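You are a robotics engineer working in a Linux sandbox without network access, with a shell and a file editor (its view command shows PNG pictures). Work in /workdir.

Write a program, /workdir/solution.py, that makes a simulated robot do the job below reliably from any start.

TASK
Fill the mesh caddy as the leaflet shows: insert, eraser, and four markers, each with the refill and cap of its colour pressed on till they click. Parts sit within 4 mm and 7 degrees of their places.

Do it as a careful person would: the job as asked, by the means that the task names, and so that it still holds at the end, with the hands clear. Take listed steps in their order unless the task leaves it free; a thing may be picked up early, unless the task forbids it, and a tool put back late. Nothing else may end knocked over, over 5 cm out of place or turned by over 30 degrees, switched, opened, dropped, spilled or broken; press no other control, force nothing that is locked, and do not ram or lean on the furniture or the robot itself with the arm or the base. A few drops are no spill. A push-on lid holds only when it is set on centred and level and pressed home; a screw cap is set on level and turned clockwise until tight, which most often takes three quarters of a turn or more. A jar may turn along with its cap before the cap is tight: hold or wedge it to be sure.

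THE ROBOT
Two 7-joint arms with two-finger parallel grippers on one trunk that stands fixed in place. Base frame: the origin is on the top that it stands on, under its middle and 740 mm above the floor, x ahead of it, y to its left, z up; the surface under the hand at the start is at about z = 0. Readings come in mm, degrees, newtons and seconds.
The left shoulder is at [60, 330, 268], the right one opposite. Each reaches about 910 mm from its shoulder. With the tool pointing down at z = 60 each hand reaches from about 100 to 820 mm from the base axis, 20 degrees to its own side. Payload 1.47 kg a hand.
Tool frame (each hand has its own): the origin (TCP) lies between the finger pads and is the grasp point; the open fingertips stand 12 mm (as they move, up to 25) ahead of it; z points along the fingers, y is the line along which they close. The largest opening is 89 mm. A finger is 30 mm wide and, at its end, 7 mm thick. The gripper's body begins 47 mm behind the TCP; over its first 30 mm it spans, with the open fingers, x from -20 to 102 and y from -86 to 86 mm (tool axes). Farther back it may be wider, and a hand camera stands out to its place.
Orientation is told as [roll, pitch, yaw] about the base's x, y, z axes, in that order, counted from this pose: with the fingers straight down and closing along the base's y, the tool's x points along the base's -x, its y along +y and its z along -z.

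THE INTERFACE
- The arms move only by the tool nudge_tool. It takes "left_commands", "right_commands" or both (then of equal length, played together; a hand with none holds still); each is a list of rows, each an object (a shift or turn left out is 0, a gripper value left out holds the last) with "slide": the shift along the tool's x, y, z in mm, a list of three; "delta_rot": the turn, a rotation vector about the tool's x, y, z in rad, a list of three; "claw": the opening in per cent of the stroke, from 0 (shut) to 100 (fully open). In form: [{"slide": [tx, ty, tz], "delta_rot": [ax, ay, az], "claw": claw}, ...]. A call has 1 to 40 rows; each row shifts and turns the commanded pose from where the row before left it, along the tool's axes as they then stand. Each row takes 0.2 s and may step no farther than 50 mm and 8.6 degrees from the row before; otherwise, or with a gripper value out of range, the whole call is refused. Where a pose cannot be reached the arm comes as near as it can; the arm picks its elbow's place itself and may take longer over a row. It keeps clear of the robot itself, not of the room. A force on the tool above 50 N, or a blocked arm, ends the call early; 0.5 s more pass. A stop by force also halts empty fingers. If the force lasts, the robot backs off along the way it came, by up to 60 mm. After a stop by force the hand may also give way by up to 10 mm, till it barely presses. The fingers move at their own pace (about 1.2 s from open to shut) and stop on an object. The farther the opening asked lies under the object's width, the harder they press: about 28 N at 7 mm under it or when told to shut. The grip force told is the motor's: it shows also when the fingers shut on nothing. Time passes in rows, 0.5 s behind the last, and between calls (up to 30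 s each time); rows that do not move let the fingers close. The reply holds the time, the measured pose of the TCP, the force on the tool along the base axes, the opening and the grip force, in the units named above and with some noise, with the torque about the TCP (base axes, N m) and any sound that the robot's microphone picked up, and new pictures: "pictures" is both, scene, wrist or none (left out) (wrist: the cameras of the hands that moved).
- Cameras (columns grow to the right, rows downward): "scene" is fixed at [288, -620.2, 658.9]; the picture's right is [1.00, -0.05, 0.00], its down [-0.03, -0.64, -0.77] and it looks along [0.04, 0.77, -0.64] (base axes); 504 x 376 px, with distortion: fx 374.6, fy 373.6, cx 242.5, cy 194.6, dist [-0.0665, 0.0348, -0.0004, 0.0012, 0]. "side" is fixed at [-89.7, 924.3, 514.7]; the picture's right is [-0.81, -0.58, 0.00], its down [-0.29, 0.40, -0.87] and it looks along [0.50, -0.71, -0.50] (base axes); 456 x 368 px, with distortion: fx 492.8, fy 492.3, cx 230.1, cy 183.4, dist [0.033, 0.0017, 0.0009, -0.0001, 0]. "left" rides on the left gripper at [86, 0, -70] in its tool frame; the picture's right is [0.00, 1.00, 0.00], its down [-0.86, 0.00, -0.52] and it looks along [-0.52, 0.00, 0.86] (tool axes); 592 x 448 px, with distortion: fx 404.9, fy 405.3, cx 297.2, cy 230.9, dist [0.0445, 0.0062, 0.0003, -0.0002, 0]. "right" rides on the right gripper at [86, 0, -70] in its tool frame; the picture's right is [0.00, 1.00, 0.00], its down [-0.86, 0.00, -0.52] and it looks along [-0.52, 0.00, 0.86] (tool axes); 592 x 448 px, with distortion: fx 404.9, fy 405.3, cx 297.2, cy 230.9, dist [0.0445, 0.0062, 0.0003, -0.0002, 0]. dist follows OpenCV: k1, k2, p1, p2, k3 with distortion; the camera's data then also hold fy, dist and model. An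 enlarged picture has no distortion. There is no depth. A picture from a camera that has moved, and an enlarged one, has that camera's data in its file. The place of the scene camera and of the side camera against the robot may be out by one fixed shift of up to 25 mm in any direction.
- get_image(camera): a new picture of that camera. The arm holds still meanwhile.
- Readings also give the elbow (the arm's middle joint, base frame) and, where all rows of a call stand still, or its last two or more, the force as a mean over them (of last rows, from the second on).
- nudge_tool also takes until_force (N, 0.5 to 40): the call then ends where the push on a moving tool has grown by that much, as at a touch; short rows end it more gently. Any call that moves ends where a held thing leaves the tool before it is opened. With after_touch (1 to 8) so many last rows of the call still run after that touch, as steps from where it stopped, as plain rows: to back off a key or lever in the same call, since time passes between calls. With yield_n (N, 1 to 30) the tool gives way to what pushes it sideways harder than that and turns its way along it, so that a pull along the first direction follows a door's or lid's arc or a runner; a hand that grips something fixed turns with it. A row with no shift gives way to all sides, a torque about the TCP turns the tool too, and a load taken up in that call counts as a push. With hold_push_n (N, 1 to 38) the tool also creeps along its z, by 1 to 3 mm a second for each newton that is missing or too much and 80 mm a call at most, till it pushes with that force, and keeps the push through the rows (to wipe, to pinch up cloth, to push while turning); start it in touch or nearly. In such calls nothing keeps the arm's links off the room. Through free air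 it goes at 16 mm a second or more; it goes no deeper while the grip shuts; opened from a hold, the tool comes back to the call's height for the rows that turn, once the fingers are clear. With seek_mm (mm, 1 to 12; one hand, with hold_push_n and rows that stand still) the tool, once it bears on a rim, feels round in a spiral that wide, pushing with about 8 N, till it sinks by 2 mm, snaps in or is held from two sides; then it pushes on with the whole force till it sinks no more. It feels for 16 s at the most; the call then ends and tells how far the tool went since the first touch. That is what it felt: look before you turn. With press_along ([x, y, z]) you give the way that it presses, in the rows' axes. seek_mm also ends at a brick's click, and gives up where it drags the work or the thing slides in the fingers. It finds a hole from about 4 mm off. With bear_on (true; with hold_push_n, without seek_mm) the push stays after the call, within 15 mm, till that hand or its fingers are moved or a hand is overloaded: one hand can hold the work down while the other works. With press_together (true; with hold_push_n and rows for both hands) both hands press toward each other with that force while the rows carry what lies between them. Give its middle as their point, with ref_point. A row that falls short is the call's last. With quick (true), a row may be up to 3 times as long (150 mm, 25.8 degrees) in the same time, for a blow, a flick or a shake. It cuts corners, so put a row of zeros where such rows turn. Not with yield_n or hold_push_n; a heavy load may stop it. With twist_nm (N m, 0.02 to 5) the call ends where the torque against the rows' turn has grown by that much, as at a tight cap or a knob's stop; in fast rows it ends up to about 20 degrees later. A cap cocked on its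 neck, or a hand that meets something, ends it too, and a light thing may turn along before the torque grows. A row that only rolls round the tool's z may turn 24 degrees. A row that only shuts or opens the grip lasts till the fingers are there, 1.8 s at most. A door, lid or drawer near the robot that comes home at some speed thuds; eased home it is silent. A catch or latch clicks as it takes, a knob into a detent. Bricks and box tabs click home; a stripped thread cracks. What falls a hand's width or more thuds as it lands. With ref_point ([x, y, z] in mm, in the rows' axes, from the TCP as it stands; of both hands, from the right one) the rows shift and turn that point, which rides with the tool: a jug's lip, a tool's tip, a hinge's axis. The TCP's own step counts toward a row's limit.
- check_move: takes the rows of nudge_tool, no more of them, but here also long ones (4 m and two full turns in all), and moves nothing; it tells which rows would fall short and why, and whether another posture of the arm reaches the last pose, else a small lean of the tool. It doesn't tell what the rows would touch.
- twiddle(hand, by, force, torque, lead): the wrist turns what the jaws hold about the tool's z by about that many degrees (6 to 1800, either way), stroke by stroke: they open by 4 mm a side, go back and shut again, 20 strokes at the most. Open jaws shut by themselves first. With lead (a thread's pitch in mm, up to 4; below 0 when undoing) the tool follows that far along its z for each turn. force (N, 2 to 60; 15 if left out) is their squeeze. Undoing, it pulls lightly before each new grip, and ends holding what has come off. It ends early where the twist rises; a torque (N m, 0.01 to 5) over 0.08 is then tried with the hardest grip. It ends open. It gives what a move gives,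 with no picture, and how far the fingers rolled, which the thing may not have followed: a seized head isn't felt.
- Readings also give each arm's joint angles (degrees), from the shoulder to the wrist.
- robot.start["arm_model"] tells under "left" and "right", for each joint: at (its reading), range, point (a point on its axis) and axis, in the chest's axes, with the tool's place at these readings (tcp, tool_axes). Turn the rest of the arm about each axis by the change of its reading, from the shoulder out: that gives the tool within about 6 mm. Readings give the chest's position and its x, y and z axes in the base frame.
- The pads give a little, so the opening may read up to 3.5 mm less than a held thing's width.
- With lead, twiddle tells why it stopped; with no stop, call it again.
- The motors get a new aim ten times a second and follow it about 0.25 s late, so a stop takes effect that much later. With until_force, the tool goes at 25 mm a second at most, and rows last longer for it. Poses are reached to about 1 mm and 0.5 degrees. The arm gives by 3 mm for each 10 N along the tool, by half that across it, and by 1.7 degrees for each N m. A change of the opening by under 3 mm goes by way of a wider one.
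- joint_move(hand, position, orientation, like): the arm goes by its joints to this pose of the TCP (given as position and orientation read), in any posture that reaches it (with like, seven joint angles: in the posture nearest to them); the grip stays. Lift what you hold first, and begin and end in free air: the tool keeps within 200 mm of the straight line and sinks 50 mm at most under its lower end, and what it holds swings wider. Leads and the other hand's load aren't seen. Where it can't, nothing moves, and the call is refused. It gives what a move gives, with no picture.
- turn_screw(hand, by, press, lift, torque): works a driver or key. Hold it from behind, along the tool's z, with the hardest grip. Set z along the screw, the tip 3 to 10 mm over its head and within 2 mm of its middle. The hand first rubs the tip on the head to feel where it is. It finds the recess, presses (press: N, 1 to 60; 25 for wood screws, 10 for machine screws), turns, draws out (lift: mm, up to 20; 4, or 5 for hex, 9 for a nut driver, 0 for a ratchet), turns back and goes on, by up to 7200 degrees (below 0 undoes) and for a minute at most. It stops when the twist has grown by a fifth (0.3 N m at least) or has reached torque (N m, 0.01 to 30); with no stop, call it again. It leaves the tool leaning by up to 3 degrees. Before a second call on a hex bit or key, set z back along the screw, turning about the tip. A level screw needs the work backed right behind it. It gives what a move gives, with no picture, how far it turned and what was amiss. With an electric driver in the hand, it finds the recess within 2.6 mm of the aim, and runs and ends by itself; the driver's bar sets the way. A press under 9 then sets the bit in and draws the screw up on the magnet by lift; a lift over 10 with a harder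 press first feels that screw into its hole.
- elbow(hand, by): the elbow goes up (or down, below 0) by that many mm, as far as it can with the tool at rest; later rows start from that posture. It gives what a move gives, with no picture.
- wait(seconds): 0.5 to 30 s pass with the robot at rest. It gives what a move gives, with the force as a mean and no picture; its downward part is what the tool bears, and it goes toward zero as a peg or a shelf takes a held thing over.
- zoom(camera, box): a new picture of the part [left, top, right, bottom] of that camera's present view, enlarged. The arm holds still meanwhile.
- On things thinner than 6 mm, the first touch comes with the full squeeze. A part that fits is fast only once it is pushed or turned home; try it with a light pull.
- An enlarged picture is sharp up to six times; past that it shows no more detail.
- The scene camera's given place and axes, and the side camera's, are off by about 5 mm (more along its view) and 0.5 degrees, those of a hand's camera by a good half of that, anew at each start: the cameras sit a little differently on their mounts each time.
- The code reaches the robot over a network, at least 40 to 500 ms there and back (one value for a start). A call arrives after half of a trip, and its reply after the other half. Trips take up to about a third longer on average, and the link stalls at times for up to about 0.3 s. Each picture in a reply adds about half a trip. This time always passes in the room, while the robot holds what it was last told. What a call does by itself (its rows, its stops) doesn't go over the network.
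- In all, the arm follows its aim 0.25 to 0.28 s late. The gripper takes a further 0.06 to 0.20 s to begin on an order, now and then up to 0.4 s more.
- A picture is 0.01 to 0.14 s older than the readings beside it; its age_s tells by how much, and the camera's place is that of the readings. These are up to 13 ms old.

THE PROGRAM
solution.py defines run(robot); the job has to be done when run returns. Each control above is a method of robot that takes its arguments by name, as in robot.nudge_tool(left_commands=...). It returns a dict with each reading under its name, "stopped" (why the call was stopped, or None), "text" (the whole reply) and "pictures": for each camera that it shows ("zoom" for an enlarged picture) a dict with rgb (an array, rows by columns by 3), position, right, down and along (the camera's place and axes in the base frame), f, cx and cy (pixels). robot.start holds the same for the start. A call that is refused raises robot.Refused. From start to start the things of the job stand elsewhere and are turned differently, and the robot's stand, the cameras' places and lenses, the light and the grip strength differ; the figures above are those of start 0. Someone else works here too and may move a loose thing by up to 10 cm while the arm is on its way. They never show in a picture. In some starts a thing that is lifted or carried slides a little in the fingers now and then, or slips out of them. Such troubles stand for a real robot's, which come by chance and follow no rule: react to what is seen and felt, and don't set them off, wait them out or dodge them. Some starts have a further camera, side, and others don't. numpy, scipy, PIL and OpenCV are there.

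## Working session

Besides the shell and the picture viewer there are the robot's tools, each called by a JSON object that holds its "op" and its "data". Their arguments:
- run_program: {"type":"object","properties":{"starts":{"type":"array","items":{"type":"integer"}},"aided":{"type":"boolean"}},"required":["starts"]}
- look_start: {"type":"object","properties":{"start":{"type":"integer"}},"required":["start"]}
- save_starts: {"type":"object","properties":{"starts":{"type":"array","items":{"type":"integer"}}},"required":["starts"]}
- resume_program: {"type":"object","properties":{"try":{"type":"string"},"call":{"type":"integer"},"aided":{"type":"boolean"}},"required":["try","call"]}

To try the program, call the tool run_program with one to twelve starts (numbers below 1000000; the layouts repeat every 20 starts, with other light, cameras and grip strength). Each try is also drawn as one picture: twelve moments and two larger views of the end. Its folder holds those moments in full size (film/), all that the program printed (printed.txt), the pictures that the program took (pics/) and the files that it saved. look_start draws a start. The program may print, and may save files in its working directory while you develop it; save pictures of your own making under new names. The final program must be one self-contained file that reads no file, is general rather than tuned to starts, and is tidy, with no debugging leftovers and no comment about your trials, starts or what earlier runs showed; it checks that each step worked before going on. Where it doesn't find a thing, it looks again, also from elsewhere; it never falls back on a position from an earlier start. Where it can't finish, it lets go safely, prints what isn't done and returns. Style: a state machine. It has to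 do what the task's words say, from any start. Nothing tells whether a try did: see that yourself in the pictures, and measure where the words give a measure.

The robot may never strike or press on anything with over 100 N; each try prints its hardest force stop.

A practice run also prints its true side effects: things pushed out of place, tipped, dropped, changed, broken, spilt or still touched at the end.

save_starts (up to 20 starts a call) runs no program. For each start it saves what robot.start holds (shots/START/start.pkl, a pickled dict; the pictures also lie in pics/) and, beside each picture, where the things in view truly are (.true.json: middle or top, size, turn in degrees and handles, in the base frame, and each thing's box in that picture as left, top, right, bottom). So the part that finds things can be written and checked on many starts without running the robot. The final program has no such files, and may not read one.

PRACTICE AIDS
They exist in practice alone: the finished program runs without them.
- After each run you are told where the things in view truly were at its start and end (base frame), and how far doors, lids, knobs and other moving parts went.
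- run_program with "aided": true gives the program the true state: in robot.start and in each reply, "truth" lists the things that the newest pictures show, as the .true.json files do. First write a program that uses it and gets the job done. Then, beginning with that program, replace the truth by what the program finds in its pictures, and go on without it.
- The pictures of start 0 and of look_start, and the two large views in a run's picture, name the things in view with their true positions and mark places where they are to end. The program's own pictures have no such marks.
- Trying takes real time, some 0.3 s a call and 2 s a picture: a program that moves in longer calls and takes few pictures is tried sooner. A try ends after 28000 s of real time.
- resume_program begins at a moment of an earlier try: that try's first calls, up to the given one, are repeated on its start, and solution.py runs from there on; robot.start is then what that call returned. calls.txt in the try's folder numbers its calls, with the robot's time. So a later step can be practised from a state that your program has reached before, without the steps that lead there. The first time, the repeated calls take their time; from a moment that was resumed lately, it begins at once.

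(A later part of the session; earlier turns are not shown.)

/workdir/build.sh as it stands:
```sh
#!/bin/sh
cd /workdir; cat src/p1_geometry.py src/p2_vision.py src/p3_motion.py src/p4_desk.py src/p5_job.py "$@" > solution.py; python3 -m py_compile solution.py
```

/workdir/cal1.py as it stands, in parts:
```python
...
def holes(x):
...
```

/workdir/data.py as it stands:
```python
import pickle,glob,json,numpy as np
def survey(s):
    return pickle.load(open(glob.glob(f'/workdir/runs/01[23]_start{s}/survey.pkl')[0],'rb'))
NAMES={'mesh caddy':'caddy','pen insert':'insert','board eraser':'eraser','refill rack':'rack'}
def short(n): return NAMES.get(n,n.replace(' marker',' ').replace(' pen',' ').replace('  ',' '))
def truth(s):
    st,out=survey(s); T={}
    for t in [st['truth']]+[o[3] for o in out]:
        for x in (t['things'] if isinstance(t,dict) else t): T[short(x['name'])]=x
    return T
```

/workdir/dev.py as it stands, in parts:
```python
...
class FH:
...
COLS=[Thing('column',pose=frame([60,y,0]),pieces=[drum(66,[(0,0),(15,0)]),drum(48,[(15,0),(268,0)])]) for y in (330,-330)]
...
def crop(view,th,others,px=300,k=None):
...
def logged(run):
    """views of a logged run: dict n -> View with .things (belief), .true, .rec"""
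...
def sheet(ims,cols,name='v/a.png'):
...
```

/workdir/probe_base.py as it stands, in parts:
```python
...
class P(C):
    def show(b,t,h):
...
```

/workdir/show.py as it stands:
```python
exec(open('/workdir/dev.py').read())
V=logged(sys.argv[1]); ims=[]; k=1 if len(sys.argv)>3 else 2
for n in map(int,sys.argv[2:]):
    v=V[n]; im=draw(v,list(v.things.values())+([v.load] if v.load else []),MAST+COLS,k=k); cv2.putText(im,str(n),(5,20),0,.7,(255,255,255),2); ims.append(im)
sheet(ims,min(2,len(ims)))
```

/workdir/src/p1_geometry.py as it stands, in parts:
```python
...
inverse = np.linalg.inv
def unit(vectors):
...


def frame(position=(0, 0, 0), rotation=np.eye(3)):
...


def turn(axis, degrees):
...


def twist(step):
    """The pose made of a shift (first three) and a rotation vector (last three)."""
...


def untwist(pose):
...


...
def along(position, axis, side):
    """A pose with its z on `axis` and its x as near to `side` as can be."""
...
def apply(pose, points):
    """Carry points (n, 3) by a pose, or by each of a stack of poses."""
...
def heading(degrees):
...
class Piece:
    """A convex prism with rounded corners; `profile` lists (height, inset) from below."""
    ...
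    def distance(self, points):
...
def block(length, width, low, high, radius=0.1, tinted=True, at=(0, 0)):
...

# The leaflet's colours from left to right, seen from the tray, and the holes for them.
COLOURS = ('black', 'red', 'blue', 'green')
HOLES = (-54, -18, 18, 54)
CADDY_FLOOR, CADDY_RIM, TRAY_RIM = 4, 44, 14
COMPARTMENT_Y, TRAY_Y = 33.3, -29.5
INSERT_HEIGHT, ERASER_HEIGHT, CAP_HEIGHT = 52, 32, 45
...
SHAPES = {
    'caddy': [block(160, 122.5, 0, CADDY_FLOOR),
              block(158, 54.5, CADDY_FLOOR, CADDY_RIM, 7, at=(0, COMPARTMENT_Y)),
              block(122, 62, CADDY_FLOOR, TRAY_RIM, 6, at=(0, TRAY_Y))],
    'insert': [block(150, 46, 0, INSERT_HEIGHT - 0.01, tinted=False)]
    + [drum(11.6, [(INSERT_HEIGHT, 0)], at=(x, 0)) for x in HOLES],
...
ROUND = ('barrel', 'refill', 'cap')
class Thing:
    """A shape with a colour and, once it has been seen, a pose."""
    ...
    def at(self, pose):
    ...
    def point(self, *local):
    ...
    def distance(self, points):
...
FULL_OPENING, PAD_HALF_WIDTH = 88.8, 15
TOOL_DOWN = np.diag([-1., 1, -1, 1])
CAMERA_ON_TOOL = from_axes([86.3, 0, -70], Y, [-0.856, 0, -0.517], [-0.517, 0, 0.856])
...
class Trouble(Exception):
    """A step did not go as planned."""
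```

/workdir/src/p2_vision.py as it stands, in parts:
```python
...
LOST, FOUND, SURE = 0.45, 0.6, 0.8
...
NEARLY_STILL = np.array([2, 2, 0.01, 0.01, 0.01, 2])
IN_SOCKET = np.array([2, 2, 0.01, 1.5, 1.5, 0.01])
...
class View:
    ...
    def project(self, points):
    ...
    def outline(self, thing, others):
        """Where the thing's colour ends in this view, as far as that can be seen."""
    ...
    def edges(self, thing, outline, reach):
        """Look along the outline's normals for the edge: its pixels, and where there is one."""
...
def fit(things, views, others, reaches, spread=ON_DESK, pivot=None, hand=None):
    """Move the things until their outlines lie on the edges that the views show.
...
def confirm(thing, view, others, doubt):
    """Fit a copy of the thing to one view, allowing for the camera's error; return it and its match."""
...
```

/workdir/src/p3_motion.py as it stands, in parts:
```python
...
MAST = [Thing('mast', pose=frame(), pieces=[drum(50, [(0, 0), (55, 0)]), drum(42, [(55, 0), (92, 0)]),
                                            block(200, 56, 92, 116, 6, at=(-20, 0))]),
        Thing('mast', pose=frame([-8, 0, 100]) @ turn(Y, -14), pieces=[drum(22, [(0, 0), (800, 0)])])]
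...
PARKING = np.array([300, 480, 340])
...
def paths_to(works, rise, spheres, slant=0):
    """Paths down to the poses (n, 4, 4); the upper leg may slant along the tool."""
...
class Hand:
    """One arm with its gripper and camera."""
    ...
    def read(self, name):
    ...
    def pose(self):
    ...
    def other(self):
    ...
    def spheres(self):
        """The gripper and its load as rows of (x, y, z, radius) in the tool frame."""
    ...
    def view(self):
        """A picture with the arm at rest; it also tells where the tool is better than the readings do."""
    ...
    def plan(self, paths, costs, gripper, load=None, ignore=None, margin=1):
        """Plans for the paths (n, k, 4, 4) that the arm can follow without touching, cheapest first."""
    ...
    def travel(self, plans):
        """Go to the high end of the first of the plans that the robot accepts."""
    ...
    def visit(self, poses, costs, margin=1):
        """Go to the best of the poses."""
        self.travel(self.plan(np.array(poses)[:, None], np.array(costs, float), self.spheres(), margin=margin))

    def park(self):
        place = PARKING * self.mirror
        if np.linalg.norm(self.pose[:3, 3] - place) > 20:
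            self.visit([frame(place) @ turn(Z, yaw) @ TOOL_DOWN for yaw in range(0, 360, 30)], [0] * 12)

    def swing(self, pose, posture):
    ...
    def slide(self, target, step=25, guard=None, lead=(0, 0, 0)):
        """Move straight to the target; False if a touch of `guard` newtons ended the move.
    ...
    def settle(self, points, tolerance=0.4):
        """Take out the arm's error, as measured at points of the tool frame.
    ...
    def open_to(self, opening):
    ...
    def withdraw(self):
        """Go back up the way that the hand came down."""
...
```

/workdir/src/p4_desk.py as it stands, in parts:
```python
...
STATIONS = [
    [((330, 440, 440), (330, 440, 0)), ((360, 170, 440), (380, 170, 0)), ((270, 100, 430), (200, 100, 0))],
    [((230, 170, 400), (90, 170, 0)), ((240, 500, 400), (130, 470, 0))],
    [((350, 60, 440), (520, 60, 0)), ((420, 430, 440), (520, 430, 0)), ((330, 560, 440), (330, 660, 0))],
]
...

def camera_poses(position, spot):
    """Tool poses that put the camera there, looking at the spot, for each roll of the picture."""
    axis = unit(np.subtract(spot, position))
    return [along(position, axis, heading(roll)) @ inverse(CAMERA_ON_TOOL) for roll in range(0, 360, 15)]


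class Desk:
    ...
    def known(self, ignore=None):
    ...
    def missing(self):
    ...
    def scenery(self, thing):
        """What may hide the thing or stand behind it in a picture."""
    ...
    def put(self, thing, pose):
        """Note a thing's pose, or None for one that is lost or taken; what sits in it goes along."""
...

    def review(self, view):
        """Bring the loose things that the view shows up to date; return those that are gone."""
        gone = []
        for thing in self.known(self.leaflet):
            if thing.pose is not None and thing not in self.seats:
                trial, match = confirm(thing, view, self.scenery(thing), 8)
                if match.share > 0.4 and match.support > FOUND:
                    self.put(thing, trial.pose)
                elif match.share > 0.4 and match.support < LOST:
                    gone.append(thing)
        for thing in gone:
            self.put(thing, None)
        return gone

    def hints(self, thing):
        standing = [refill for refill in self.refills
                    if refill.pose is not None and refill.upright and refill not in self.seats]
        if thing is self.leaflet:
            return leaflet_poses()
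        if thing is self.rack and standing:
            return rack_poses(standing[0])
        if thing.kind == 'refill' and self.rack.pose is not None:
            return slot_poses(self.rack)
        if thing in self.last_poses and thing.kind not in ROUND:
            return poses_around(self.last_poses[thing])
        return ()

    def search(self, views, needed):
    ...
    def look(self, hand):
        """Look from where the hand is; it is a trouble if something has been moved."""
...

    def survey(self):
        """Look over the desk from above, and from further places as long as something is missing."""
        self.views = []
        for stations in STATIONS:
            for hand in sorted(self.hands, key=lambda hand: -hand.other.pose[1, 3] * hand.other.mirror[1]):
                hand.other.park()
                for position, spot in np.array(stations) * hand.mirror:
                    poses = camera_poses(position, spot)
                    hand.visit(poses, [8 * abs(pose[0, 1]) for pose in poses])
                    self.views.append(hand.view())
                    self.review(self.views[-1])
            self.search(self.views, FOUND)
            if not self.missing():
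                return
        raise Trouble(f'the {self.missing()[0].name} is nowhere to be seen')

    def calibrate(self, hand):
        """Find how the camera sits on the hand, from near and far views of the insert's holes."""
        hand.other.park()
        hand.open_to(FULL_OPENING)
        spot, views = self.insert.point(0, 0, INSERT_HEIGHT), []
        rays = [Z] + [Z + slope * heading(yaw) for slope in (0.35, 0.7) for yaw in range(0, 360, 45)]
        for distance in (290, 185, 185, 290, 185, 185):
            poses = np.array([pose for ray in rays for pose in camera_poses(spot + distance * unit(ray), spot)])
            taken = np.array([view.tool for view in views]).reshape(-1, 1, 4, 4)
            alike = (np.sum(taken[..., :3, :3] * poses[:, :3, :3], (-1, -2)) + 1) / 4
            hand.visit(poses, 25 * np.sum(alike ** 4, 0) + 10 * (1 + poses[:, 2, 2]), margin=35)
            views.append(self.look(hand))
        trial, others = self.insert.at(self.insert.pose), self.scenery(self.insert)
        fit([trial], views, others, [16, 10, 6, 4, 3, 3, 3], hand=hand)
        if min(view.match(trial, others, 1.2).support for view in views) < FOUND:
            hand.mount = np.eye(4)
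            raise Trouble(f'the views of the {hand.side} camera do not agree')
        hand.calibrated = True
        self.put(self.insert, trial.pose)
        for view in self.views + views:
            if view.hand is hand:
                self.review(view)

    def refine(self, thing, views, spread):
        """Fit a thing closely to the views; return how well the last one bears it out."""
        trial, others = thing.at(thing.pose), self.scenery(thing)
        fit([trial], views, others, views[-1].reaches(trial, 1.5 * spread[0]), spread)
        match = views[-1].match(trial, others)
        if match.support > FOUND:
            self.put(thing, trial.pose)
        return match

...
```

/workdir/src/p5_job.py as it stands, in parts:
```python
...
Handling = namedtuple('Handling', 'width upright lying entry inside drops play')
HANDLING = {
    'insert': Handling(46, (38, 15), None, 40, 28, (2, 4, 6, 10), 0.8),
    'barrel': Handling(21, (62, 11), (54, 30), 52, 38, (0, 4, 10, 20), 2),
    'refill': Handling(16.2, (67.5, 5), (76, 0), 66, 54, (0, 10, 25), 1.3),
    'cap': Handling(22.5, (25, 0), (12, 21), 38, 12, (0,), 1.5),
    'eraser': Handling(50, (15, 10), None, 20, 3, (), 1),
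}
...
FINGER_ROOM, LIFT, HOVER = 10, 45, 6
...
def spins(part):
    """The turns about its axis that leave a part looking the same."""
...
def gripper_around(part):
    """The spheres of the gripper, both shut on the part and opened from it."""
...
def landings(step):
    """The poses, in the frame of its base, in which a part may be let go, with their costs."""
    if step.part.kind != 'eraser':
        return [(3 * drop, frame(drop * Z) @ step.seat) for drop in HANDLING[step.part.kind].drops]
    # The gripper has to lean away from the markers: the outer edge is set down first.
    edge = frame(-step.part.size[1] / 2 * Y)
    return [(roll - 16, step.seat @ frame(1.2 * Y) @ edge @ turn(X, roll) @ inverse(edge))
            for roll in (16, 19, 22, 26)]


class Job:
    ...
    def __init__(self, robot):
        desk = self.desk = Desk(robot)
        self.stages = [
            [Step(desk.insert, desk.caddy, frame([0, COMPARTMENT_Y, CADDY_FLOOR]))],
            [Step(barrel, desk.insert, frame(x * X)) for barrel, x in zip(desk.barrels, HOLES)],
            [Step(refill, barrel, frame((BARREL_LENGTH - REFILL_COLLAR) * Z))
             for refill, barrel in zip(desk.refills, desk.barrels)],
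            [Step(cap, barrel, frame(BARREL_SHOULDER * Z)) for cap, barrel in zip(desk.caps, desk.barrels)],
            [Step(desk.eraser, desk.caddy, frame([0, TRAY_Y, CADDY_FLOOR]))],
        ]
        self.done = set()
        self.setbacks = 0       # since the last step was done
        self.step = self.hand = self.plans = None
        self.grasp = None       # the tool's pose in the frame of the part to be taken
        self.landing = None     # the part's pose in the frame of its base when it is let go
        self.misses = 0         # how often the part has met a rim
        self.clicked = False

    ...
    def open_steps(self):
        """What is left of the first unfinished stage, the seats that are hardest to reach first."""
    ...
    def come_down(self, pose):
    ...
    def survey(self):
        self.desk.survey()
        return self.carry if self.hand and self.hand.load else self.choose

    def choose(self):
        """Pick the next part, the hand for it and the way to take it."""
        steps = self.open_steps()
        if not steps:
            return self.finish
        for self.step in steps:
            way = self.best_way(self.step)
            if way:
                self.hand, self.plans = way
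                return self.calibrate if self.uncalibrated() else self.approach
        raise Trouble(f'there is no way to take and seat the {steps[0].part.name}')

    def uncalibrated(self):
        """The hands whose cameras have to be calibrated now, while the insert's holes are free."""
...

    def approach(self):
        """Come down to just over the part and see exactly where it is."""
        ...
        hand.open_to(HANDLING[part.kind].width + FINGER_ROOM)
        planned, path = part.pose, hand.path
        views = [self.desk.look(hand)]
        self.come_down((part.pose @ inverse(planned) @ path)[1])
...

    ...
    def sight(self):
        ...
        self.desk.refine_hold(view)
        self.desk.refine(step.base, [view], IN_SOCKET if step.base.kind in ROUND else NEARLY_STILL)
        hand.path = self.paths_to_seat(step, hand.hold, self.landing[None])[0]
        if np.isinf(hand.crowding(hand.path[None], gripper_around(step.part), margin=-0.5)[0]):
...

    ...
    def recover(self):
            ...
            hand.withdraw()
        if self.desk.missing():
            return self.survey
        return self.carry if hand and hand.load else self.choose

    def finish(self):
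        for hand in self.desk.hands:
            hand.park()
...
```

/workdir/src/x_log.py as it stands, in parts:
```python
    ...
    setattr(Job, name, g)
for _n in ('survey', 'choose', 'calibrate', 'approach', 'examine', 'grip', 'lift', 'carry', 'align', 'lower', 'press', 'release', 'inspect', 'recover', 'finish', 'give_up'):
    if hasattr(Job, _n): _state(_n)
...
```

View /workdir/v/a.png

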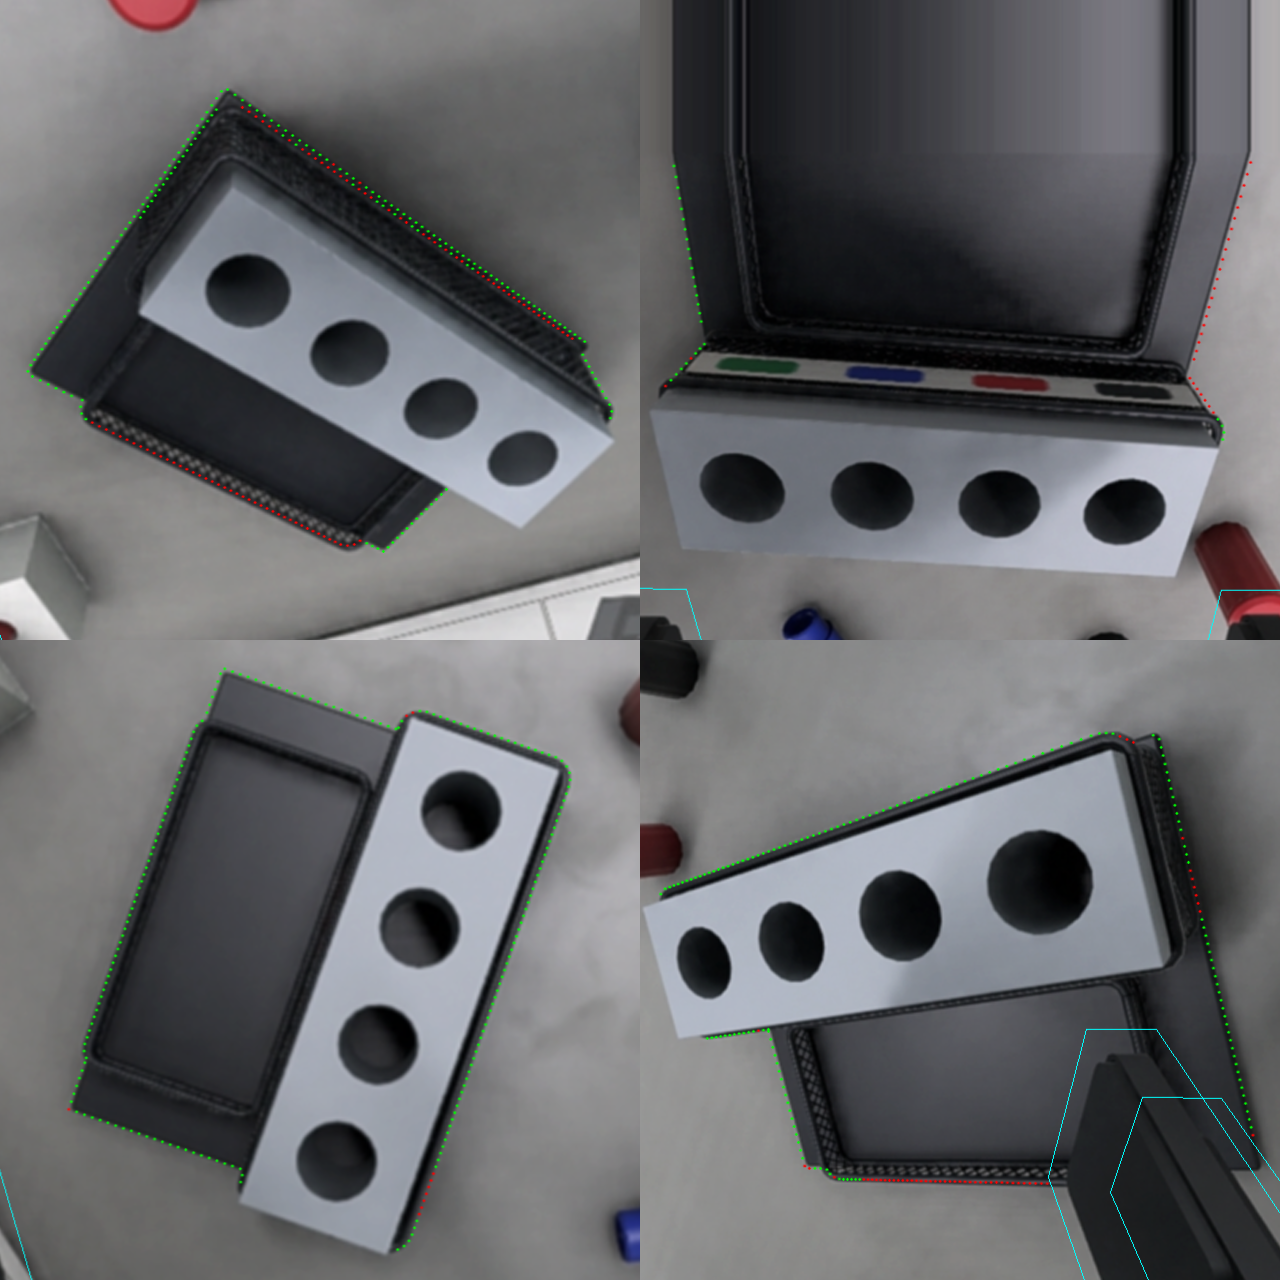

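```bash
cd /workdir && cat > /tmp/t6.py <<'E'
exec(open('/workdir/dev.py').read())
from scipy.optimize import least_squares
V=logged('014_start0')
h=FH('left'); h.mount=twist(np.array([2.58,1.76,4.27,-0.21,0.12,-0.13])); h.calibrated=True
vs=[V[n] for n in (27,28,29,48,49,50,51,52,53)]
vs+=[v for n,v in V.items() if v.rec['side']=='left' and n in range(30,36)]
for v in vs: v.hand=h
names='bL bW b0 b1 cL cW cy ch cr tL tW ty th tr'.split()
d0=np.array([160,122.5,0,4,158,54.5,33.3,44,7,122,62,-29.5,14,6.])
def pieces(d):
    wire=lambda top:[(top-3,1.5),(top-2.56,.44),(top-1.5,0),(top-.44,.44),(top,1.5)]
    return [block(d[0],d[1],d[2],d[3]),Piece(d[4],d[5],d[8],wire(d[7]),at=(0,d[6])),Piece(d[9],d[10],d[13],wire(d[12]),at=(0,d[11]))]
def build(x):
    h.mount=twist(x[:6])
    return Thing('caddy','black',frame([x[6],x[7],0])@turn(Z,x[8]),pieces(x[12:])),Thing('insert','black',frame([x[9],x[10],4])@turn(Z,x[11]))
def sd(view,th,pc,px):
    P=view.project(apply(th.pose,pc.vertices)); H=P[cv2.convexHull(P.astype(np.float32),returnPoints=False)[:,0]]
    t=unit(np.roll(H,-1,0)-H); n=t[:,::-1]*[1,-1]
    return (np.einsum('pkj,kj->pk',px[:,None]-H[None],n)).max(1)
x=np.r_[2.58,1.76,4.27,-0.21,0.12,-0.13,379.5,78.5,40.9,359.77,104,40.66,d0]; x0=x.copy()
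for it in range(4):
    cad,ins=build(x); obs=[]
    solid=Thing('caddy','black',cad.pose,cad.pieces+[block(x[16]-3,x[17]-3,4,x[19]-1.5,6,at=(0,x[18])),block(x[21]-3,x[22]-3,4,x[24]-1.5,5,at=(0,x[23]))])
    for v in vs:
        for k,(th,o) in enumerate(((solid,[ins]),(ins,[]))):
            ol=v.outline(th,o)
            if len(ol.points)<10: continue
            px,f=v.edges(th,ol,5 if it<2 else 3); own=np.array([np.abs(p.distance(ol.points)) for p in th.pieces]).argmin(0)
            for j in set(own):
                if k==0 and j>2: continue
                m=f&(own==j)
                if m.any(): obs.append((v,k,j,px[m]))
    def res(x):
        T=build(x); return np.r_[np.concatenate([sd(v,T[k],T[k].pieces[j],px) for v,k,j,px in obs]),(x[12:]-d0)*.3,(x[14])*20]
    r=least_squares(res,x,loss='cauchy',f_scale=.5,diff_step=None,x_scale=1,max_nfev=12); x=r.x
    print(x[:12].round(2),dict(zip(names,x[12:].round(1).tolist())),np.median(np.abs(r.fun)).round(2))
cad,ins=build(x); print(untwist(inverse(cad.pose)@ins.pose).round(2))
sheet([crop(V[n],solid,[ins],640) for n in (48,50,51,53)],2)
E
python3 /tmp/t6.py
```

```text
[ 2.8800e+00  2.1600e+00  4.1300e+00 -1.1000e-01  3.0000e-02  2.0000e-01
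  3.7921e+02  7.8980e+01  4.0490e+01  3.5978e+02  1.0393e+02  4.0300e+01] {'bL': 160.0, 'bW': 123.2, 'b0': 1.4, 'b1': 3.0, 'cL': 158.8, 'cW': 55.1, 'cy': 32.3, 'ch': 44.5, 'cr': 7.0, 'tL': 121.8, 'tW': 62.0, 'ty': -29.5, 'th': 18.2, 'tr': 6.4} 0.21
[ 2.8800e+00  2.1400e+00  4.1200e+00 -1.2000e-01  3.0000e-02  1.8000e-01
  3.7922e+02  7.9010e+01  4.0500e+01  3.5978e+02  1.0393e+02  4.0320e+01] {'bL': 160.1, 'bW': 123.2, 'b0': 1.5, 'b1': 3.0, 'cL': 158.9, 'cW': 55.1, 'cy': 32.3, 'ch': 44.5, 'cr': 7.0, 'tL': 121.5, 'tW': 62.0, 'ty': -29.5, 'th': 18.4, 'tr': 6.4} 0.18
[ 2.8700e+00  2.1400e+00  4.1200e+00 -1.2000e-01  3.0000e-02  1.8000e-01
  3.7922e+02  7.9010e+01  4.0500e+01  3.5978e+02  1.0393e+02  4.0330e+01] {'bL': 160.1, 'bW': 123.2, 'b0': 1.5, 'b1': 3.0, 'cL': 158.9, 'cW': 55.1, 'cy': 32.3, 'ch': 44.5, 'cr': 7.0, 'tL': 121.5, 'tW': 62.0, 'ty': -29.5, 'th': 18.5, 'tr': 6.3} 0.18
[ 2.8700e+00  2.1400e+00  4.1200e+00 -1.2000e-01  3.0000e-02  1.8000e-01
  3.7922e+02  7.9010e+01  4.0500e+01  3.5978e+02  1.0393e+02  4.0330e+01] {'bL': 160.1, 'bW': 123.2, 'b0': 1.5, 'b1': 3.0, 'cL': 158.9, 'cW': 55.1, 'cy': 32.3, 'ch': 44.5, 'cr': 7.0, 'tL': 121.5, 'tW': 62.0, 'ty': -29.5, 'th': 18.5, 'tr': 6.3} 0.18
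[ 1.4  31.58  4.    0.    0.   -0.17]
```

```bash
cd /workdir && python3 - <<'E'
p='src/p1_geometry.py'; s=open(p).read()
s=s.replace("CADDY_FLOOR, CADDY_RIM, TRAY_RIM = 4, 44, 14","CADDY_FLOOR, CADDY_RIM, TRAY_RIM = 4, 44.4, 18.4")
s=s.replace("COMPARTMENT_Y, TRAY_Y = 33.3, -29.5","COMPARTMENT_Y, TRAY_Y = 32.4, -29.5")
a=s.index("    'caddy': ["); b=s.index("    'insert': [")
s=s[:a]+"""    'caddy': [block(160, 123, 1, 3),
              basket(159, 55, CADDY_RIM, COMPARTMENT_Y), basket(121.6, 62, TRAY_RIM, TRAY_Y)],
"""+s[b:]
s=s.replace("""# The leaflet's colours""",'''def basket(length, width, rim, y):
    """A mesh wall under a round wire."""
    return Piece(length, width, 6.5, [(3, 1.5), (rim - 1.5, 0), (rim - 0.4, 0.4), (rim, 1.5)], at=(0, y))


# The leaflet's colours''')
open(p,'w').write(s)
E
cat > /tmp/t7.py <<'E'
exec(open('/workdir/dev.py').read())
V=logged('014_start0')
h=FH('left'); h.mount=twist(np.array([2.87,2.14,4.12,-0.12,0.03,0.18])); h.calibrated=True
B=V[53].things; ims=[]
for n in list(range(39,45))+list(range(48,54)):
    v=V[n]
    if v.rec['side']!='left': continue
    v.hand=h
    for name,t in B.items():
        oth=[x for x in B.values() if x is not t]+MAST+COLS
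        tr,m=confirm(t,v,oth,8)
        if m.share>.4 and m.support<.7 and name!='leaflet':
            e=(t.centre-v.true[name].centre).round(1) if name in v.true else None
            print(n,name,np.round(m,2),e,np.round(confirm(t,v,oth,12)[1],2),np.linalg.norm(t.centre-v.pose[:3,3]).round()); ims.append(crop(v,tr,oth,250))
sheet(ims,5)
E
python3 /tmp/t7.py
```

```text
39 eraser [0.11 1.  ] [-2.5 20.1  0. ] [0.09 1.  ] 445.0
39 red barrel [0.25 1.  ] [-2.1 13.5  0.5] [0.26 1.  ] 428.0
40 green barrel [0.51 1.  ] [-2.1  9.9  0.5] [0.5 1. ] 488.0
51 red refill [0.54 0.62] [ 4.5 -7.1  0. ] [0.94 0.6 ] 350.0
52 eraser [0.61 0.69] [-2.5 20.1  0. ] [0.72 0.69] 613.0
```

View /workdir/v/a.png

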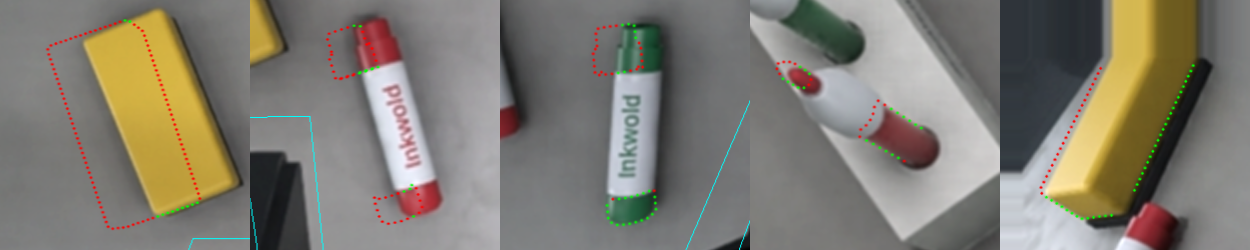

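```bash
cd /workdir && python3 - <<'E'
p='src/p4_desk.py'; s=open(p).read()
s=s.replace('''def camera_poses(position, spot):
    """Tool poses that put the camera there, looking at the spot, for each roll of the picture."""
    axis = unit(np.subtract(spot, position))
    return [along(position, axis, heading(roll)) @ inverse(CAMERA_ON_TOOL) for roll in range(0, 360, 15)]
''','''def camera_poses(position, spot, pan=0):
    """Tool poses that put the camera there, looking at or beside the spot, for each roll of the picture."""
    first = along(position, unit(np.subtract(spot, position)), X)
    return np.array([first @ turn(Z, roll) for roll in range(0, 360, 15)]) @ turn(Y, pan) @ inverse(CAMERA_ON_TOOL)
''')
a=s.index("    def review(self, view):"); b=s.index("    def hints(")
s=s[:a]+'''    def review(self, view):
        """Correct the poses of the loose things that the view shows; return those that are gone."""
        gone = []
        for thing in self.known(self.leaflet):
            if thing not in self.seats and unit(view.pose[:3, 3] - thing.centre)[2] > 0.4:
                trial, match = confirm(thing, view, self.scenery(thing), 10)
                change = np.abs(apply(trial.pose - thing.pose, thing.vertices)).max()
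                if match.share > 0.4 and match.support < LOST:
                    gone.append(thing)
                elif match.share > 0.4 and match.support > FOUND and view.hand.calibrated and change > 2.5:
                    self.put(thing, trial.pose)
        for thing in gone:
            self.put(thing, None)
        return gone

'''+s[b:]
a=s.index("    def survey(self):"); b=s.index("    def refine(")
s=s[:a]+'''    def survey(self):
        """Look over the desk from above, and from further places as long as something is missing."""
        self.views = []
        for stations in STATIONS:
            for hand in sorted((hand for hand in self.hands if not hand.load), key=Hand.parked):
                hand.other.park()
                hand.open_to(FULL_OPENING)
                for position, spot in np.array(stations) * hand.mirror:
                    poses = camera_poses(position, spot)
                    hand.visit(poses, 8 * np.abs(poses[:, 0, 1]))
                    self.views.append(hand.view())
                    self.review(self.views[-1])
            self.search(self.views, FOUND)
            if not self.missing():
                return
        raise Trouble(f'the {self.missing()[0].name} is nowhere to be seen')

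    def circle(self, hand, spot, sights, slopes):
        """Views of a spot from differing sides; `sights` lists their distances and pans."""
        hand.other.park()
        hand.open_to(FULL_OPENING)
        views, rays = [], [Z] + [Z + slope * heading(yaw) for slope in slopes for yaw in range(0, 360, 45)]
        for distance, pan in sights:
            poses = np.vstack([camera_poses(spot + distance * unit(ray), spot, pan) for ray in rays])
            taken = np.array([view.tool for view in views]).reshape(-1, 1, 4, 4)
            alike = (np.sum(taken[..., :3, :3] * poses[:, :3, :3], (-1, -2)) + 1) / 4
            hand.visit(poses, 25 * np.sum(alike ** 4, 0) + 10 * (1 + poses[:, 2, 2]), margin=35)
            views.append(self.look(hand) if hand.calibrated else hand.view())
        return views

    def calibrate(self, hand):
        """Find how the camera sits on the hand, from near and far views of the insert's holes."""
        views = self.circle(hand, self.insert.point(0, 0, INSERT_HEIGHT),
                            [(290, 19), (185, -10), (185, 10), (290, -19), (185, 0), (185, 0)], (0.35, 0.7))
        trial, others = self.insert.at(self.insert.pose), self.scenery(self.insert)
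        fit([trial], views, others, [16, 10, 6, 4, 3, 3, 3], hand=hand)
        if min(view.match(trial, others, 1.2).support for view in views) < SURE:
            hand.mount = np.eye(4)
            self.put(self.caddy if self.insert in self.seats else self.insert, None)
            raise Trouble(f'the views of the {hand.side} camera do not agree')
        hand.calibrated = True
        for view in self.views:
            if view.hand is hand:
                self.review(view)
        if self.caddy.pose is not None:
            self.put(self.insert, trial.pose)

    def measure_caddy(self, hand):
        """Find exactly where the caddy is; a big load will hide it from the camera."""
        views = self.circle(hand, self.caddy.centre, 3 * [(280, 0)], (0.25,))
        if self.refine(self.caddy, views, NEARLY_STILL).support < FOUND:
            self.put(self.caddy, None)
            raise Trouble('the caddy is not where it was')

'''+s[b:]
open(p,'w').write(s)

p='src/p3_motion.py'; s=open(p).read()
s=s.replace('''    def park(self):
        place = PARKING * self.mirror
        if np.linalg.norm(self.pose[:3, 3] - place) > 20:
            self.visit([frame(place) @ turn(Z, yaw) @ TOOL_DOWN for yaw in range(0, 360, 30)], [0] * 12)
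''','''    def parked(self):
        return np.linalg.norm(self.pose[:3, 3] - PARKING * self.mirror) < 20

    def park(self):
        if not self.parked():
            poses = [frame(PARKING * self.mirror) @ turn(Z, yaw) @ TOOL_DOWN for yaw in range(0, 360, 30)]
            self.visit(np.array(poses), np.zeros(len(poses)))
''')
s=s.replace("self.travel(self.plan(np.array(poses)[:, None], np.array(costs, float), self.spheres(), margin=margin))","self.travel(self.plan(poses[:, None], costs, self.spheres(), margin=margin))")
open(p,'w').write(s)

p='src/p5_job.py'; s=open(p).read()
s=s.replace("Handling(50, (15, 10), None, 20, 3, (), 1)","Handling(50, (18, 10), None, 20, 4, (), 1)")
s=s.replace("frame(1.2 * Y)","frame(2 * Y)")
s=s.replace('''        steps = self.open_steps()
        if not steps:
            return self.finish
''','''        if self.desk.missing():
            return self.survey
        steps = self.open_steps()
        if not steps:
            return self.finish
''')
s=s.replace('''                return self.calibrate if self.uncalibrated() else self.approach
''','''                if self.uncalibrated():
                    return self.calibrate
                return self.measure if self.step.base is self.desk.caddy else self.approach
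''')
s=s.replace('''    def approach(self):''','''    def measure(self):
        self.desk.measure_caddy(self.hand)
        return self.approach

    def approach(self):''')
s=s.replace('''        planned, path = part.pose, hand.path
''','''        planned, path = self.planned, hand.path
''')
s=s.replace('''                self.hand, self.plans = way
''','''                (self.hand, self.plans), self.planned = way, self.step.part.pose
''')
s=s.replace('''        self.step = self.hand = self.plans = None
''','''        self.step = self.hand = self.plans = None
        self.planned = None     # the part's pose for which the plans were made
''')
s=s.replace('''        self.desk.refine(step.base, [view], IN_SOCKET if step.base.kind in ROUND else NEARLY_STILL)
''','''        if step.base is self.desk.caddy:
            match = confirm(step.base, view, self.desk.scenery(step.base), 3)[1]
        else:
            match = self.desk.refine(step.base, [view], IN_SOCKET if step.base.kind in ROUND else NEARLY_STILL)
        if match.share > 0.15 and match.support < LOST:
            self.desk.put(self.desk.caddy, None)
            raise Trouble(f'the {step.base.name} is not where it was')
''')
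s=s.replace('''        self.desk.survey()
        return self.carry if self.hand and self.hand.load else self.choose
''','''        self.desk.survey()
        return self.resume()
''')
s=s.replace('''        if self.desk.missing():
            return self.survey
        return self.carry if hand and hand.load else self.choose
''','''        return self.survey if self.desk.missing() else self.resume()

    def resume(self):
        """After a setback a marker's part is tried again as it is held, but not for ever."""
        if not (self.hand and self.hand.load):
            return self.choose
        return self.put_back if self.step.base is self.desk.caddy or self.setbacks % 3 == 0 else self.carry

    def put_back(self):
        """Set the part down where it was taken."""
        hand, part = self.hand, self.step.part
        origin, turns, drops = self.desk.last_poses[part], spins(part), np.array([0, 4, 10])
        works = np.vstack([frame(drop * Z) @ origin @ turns @ inverse(hand.hold) for drop in drops])
        hand.other.park()
        hand.travel(hand.plan(paths_to(works, LIFT * Z, hand.spheres()), np.repeat(5. * drops, len(turns)),
                              gripper_around(part), part.spheres(hand.hold)))
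        self.come_down(hand.path[1])
        hand.settle(hand.hold[None, :3, 3])
        hand.slide(hand.path[2], 2, guard=3)
        hand.open_to(HANDLING[part.kind].width + FINGER_ROOM)
        hand.load = None
        self.desk.put(part, origin)
        hand.withdraw()
        return self.choose
''')
open(p,'w').write(s)
p='src/x_log.py'; s=open(p).read()
s=s.replace("'examine', ","'examine', 'measure', 'put_back', ")
open(p,'w').write(s)
E
./build.sh src/x_log.py
```

```text
(no output)
```

{"op": "run_program", "data": {"starts": [0,3], "aided": true}}

```text
start 0: the program ran to its end; ended at 584 s after 321 calls; force stops 1, the hardest at 62 N; side effects: pen green refill is still touched; picture: runs/015_start0/film.png
truly, at the start (base frame, mm): mesh caddy middle [378.0, 79.0, 22.0], turned 40.0 degrees; pen insert middle [274.0, -200.0, 26.0], turned 177.0 degrees; board eraser middle [378.0, 556.0, 16.0], turned 22.0 degrees; black marker barrel middle [359.0, 315.0, 10.0], turned 102.0 degrees; red marker barrel middle [304.0, 459.0, 10.0], turned 106.0 degrees; blue marker barrel middle [294.0, 234.0, 10.0], turned 67.0 degrees; green marker barrel middle [266.0, 378.0, 10.0], turned 87.0 degrees; black refill middle [451.0, -144.0, 51.0], turned -85.0 degrees; black pen cap middle [222.0, 140.0, 23.0], turned 90.0 degrees; red refill middle [444.0, -60.0, 51.0], turned -85.0 degrees; red pen cap middle [237.0, 68.0, 23.0], turned -52.0 degrees; blue refill middle [455.0, -186.0, 51.0], turned -85.0 degrees; blue pen cap middle [388.0, -273.0, 23.0], turned -37.0 degrees; green refill middle [448.0, -102.0, 51.0], turned -85.0 degrees; green pen cap middle [126.0, 34.0, 23.0], turned -62.0 degrees; leaflet middle [614.0, 150.0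, 133.0], turned -87.0 degrees
truly, at the end (base frame, mm): mesh caddy middle [376.0, 81.0, 22.0], turned 41.0 degrees; pen insert middle [353.0, 105.0, 30.0], turned -139.0 degrees; board eraser middle [378.0, 556.0, 16.0], turned 22.0 degrees; black marker barrel middle [313.0, 71.0, 52.0], turned 85.0 degrees; red marker barrel middle [339.0, 92.0, 52.0], turned 85.0 degrees; blue marker barrel middle [367.0, 117.0, 52.0], turned 101.0 degrees; green marker barrel middle [395.0, 140.0, 52.0], turned 146.0 degrees; black refill middle [451.0, -144.0, 51.0], turned -85.0 degrees; black pen cap middle [222.0, 140.0, 23.0], turned 90.0 degrees; red refill middle [444.0, -60.0, 51.0], turned -85.0 degrees; red pen cap middle [237.0, 68.0, 23.0], turned -52.0 degrees; blue refill middle [455.0, -186.0, 51.0], turned -85.0 degrees; blue pen cap middle [388.0, -273.0, 23.0], turned -37.0 degrees; green refill middle [391.0, 133.0, 171.0], turned 40.0 degrees; green pen cap middle [126.0, 34.0, 23.0], turned -62.0 degrees; leaflet middle [614.0, 150.0, 133.0], turned -87.0 degrees
Setback: the left arm was stopped on its way.
Setback: the right hand was held up.
Setback: the right hand was held up.
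Setback: the right hand was held up.
Setback: the right hand was held up.
Setback: the right hand was held up.
Setback: the right hand was held up.
Setback: the right hand was held up.
Setback: the right hand was held up.
Setback: the right hand was held up.
Not done: black refill, red refill, blue refill, green refill, black cap, red cap, blue cap, green cap, eraser.

start 3: the program ran to its end; ended at 1020 s after 653 calls; force stops 0; side effects: none; picture: runs/015_start3/film.png
truly, at the start (base frame, mm): mesh caddy middle [351.0, -39.0, 22.0], turned 89.0 degrees; pen insert middle [492.0, -247.0, 26.0], turned -91.0 degrees; board eraser middle [468.0, 170.0, 16.0], turned 68.0 degrees; black marker barrel middle [352.0, 218.0, 10.0], turned 83.0 degrees; red marker barrel middle [320.0, 345.0, 10.0], turned 81.0 degrees; blue marker barrel middle [268.0, 95.0, 10.0], turned 113.0 degrees; green marker barrel middle [222.0, 212.0, 10.0], turned 68.0 degrees; black refill middle [348.0, -300.0, 51.0], turned -95.0 degrees; black pen cap middle [171.0, -387.0, 23.0], turned -178.0 degrees; red refill middle [355.0, -216.0, 51.0], turned -95.0 degrees; red pen cap middle [183.0, 4.0, 23.0], turned 138.0 degrees; blue refill middle [345.0, -342.0, 51.0], turned -95.0 degrees; blue pen cap middle [220.0, -280.0, 23.0], turned -97.0 degrees; green refill middle [352.0, -258.0, 51.0], turned -95.0 degrees; green pen cap middle [248.0, -106.0, 23.0], turned -172.0 degrees; refill rack middle [350.0, -279.0, 18.0], turned -95.0 degrees
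truly, at the end (base frame, mm): mesh caddy middle [352.0, -39.0, 22.0], turned 89.0 degrees; pen insert middle [319.0, -37.0, 30.0], turned -90.0 degrees; board eraser middle [380.0, -40.0, 20.0], turned 89.0 degrees; black marker barrel middle [319.0, -89.0, 52.0], turned -136.0 degrees; red marker barrel middle [321.0, -55.0, 52.0], turned -105.0 degrees; blue marker barrel middle [321.0, -20.0, 52.0], turned -105.0 degrees; green marker barrel middle [320.0, 16.0, 52.0], turned -57.0 degrees; black refill middle [319.0, -89.0, 80.0], turned -48.0 degrees; black pen cap middle [319.0, -89.0, 112.0], turned 136.0 degrees; red refill middle [321.0, -55.0, 80.0], turned -49.0 degrees; red pen cap middle [321.0, -55.0, 112.0], turned 167.0 degrees; blue refill middle [321.0, -20.0, 80.0], turned 14.0 degrees; blue pen cap middle [321.0, -20.0, 112.0], turned -174.0 degrees; green refill middle [320.0, 16.0, 80.0], turned -108.0 degrees; green pen cap middle [320.0, 16.0, 112.0], turned 99.0 degrees; refill rack middle [350.0, -279.0, 18.0], turned -95.0 degrees
The caddy is filled.
```

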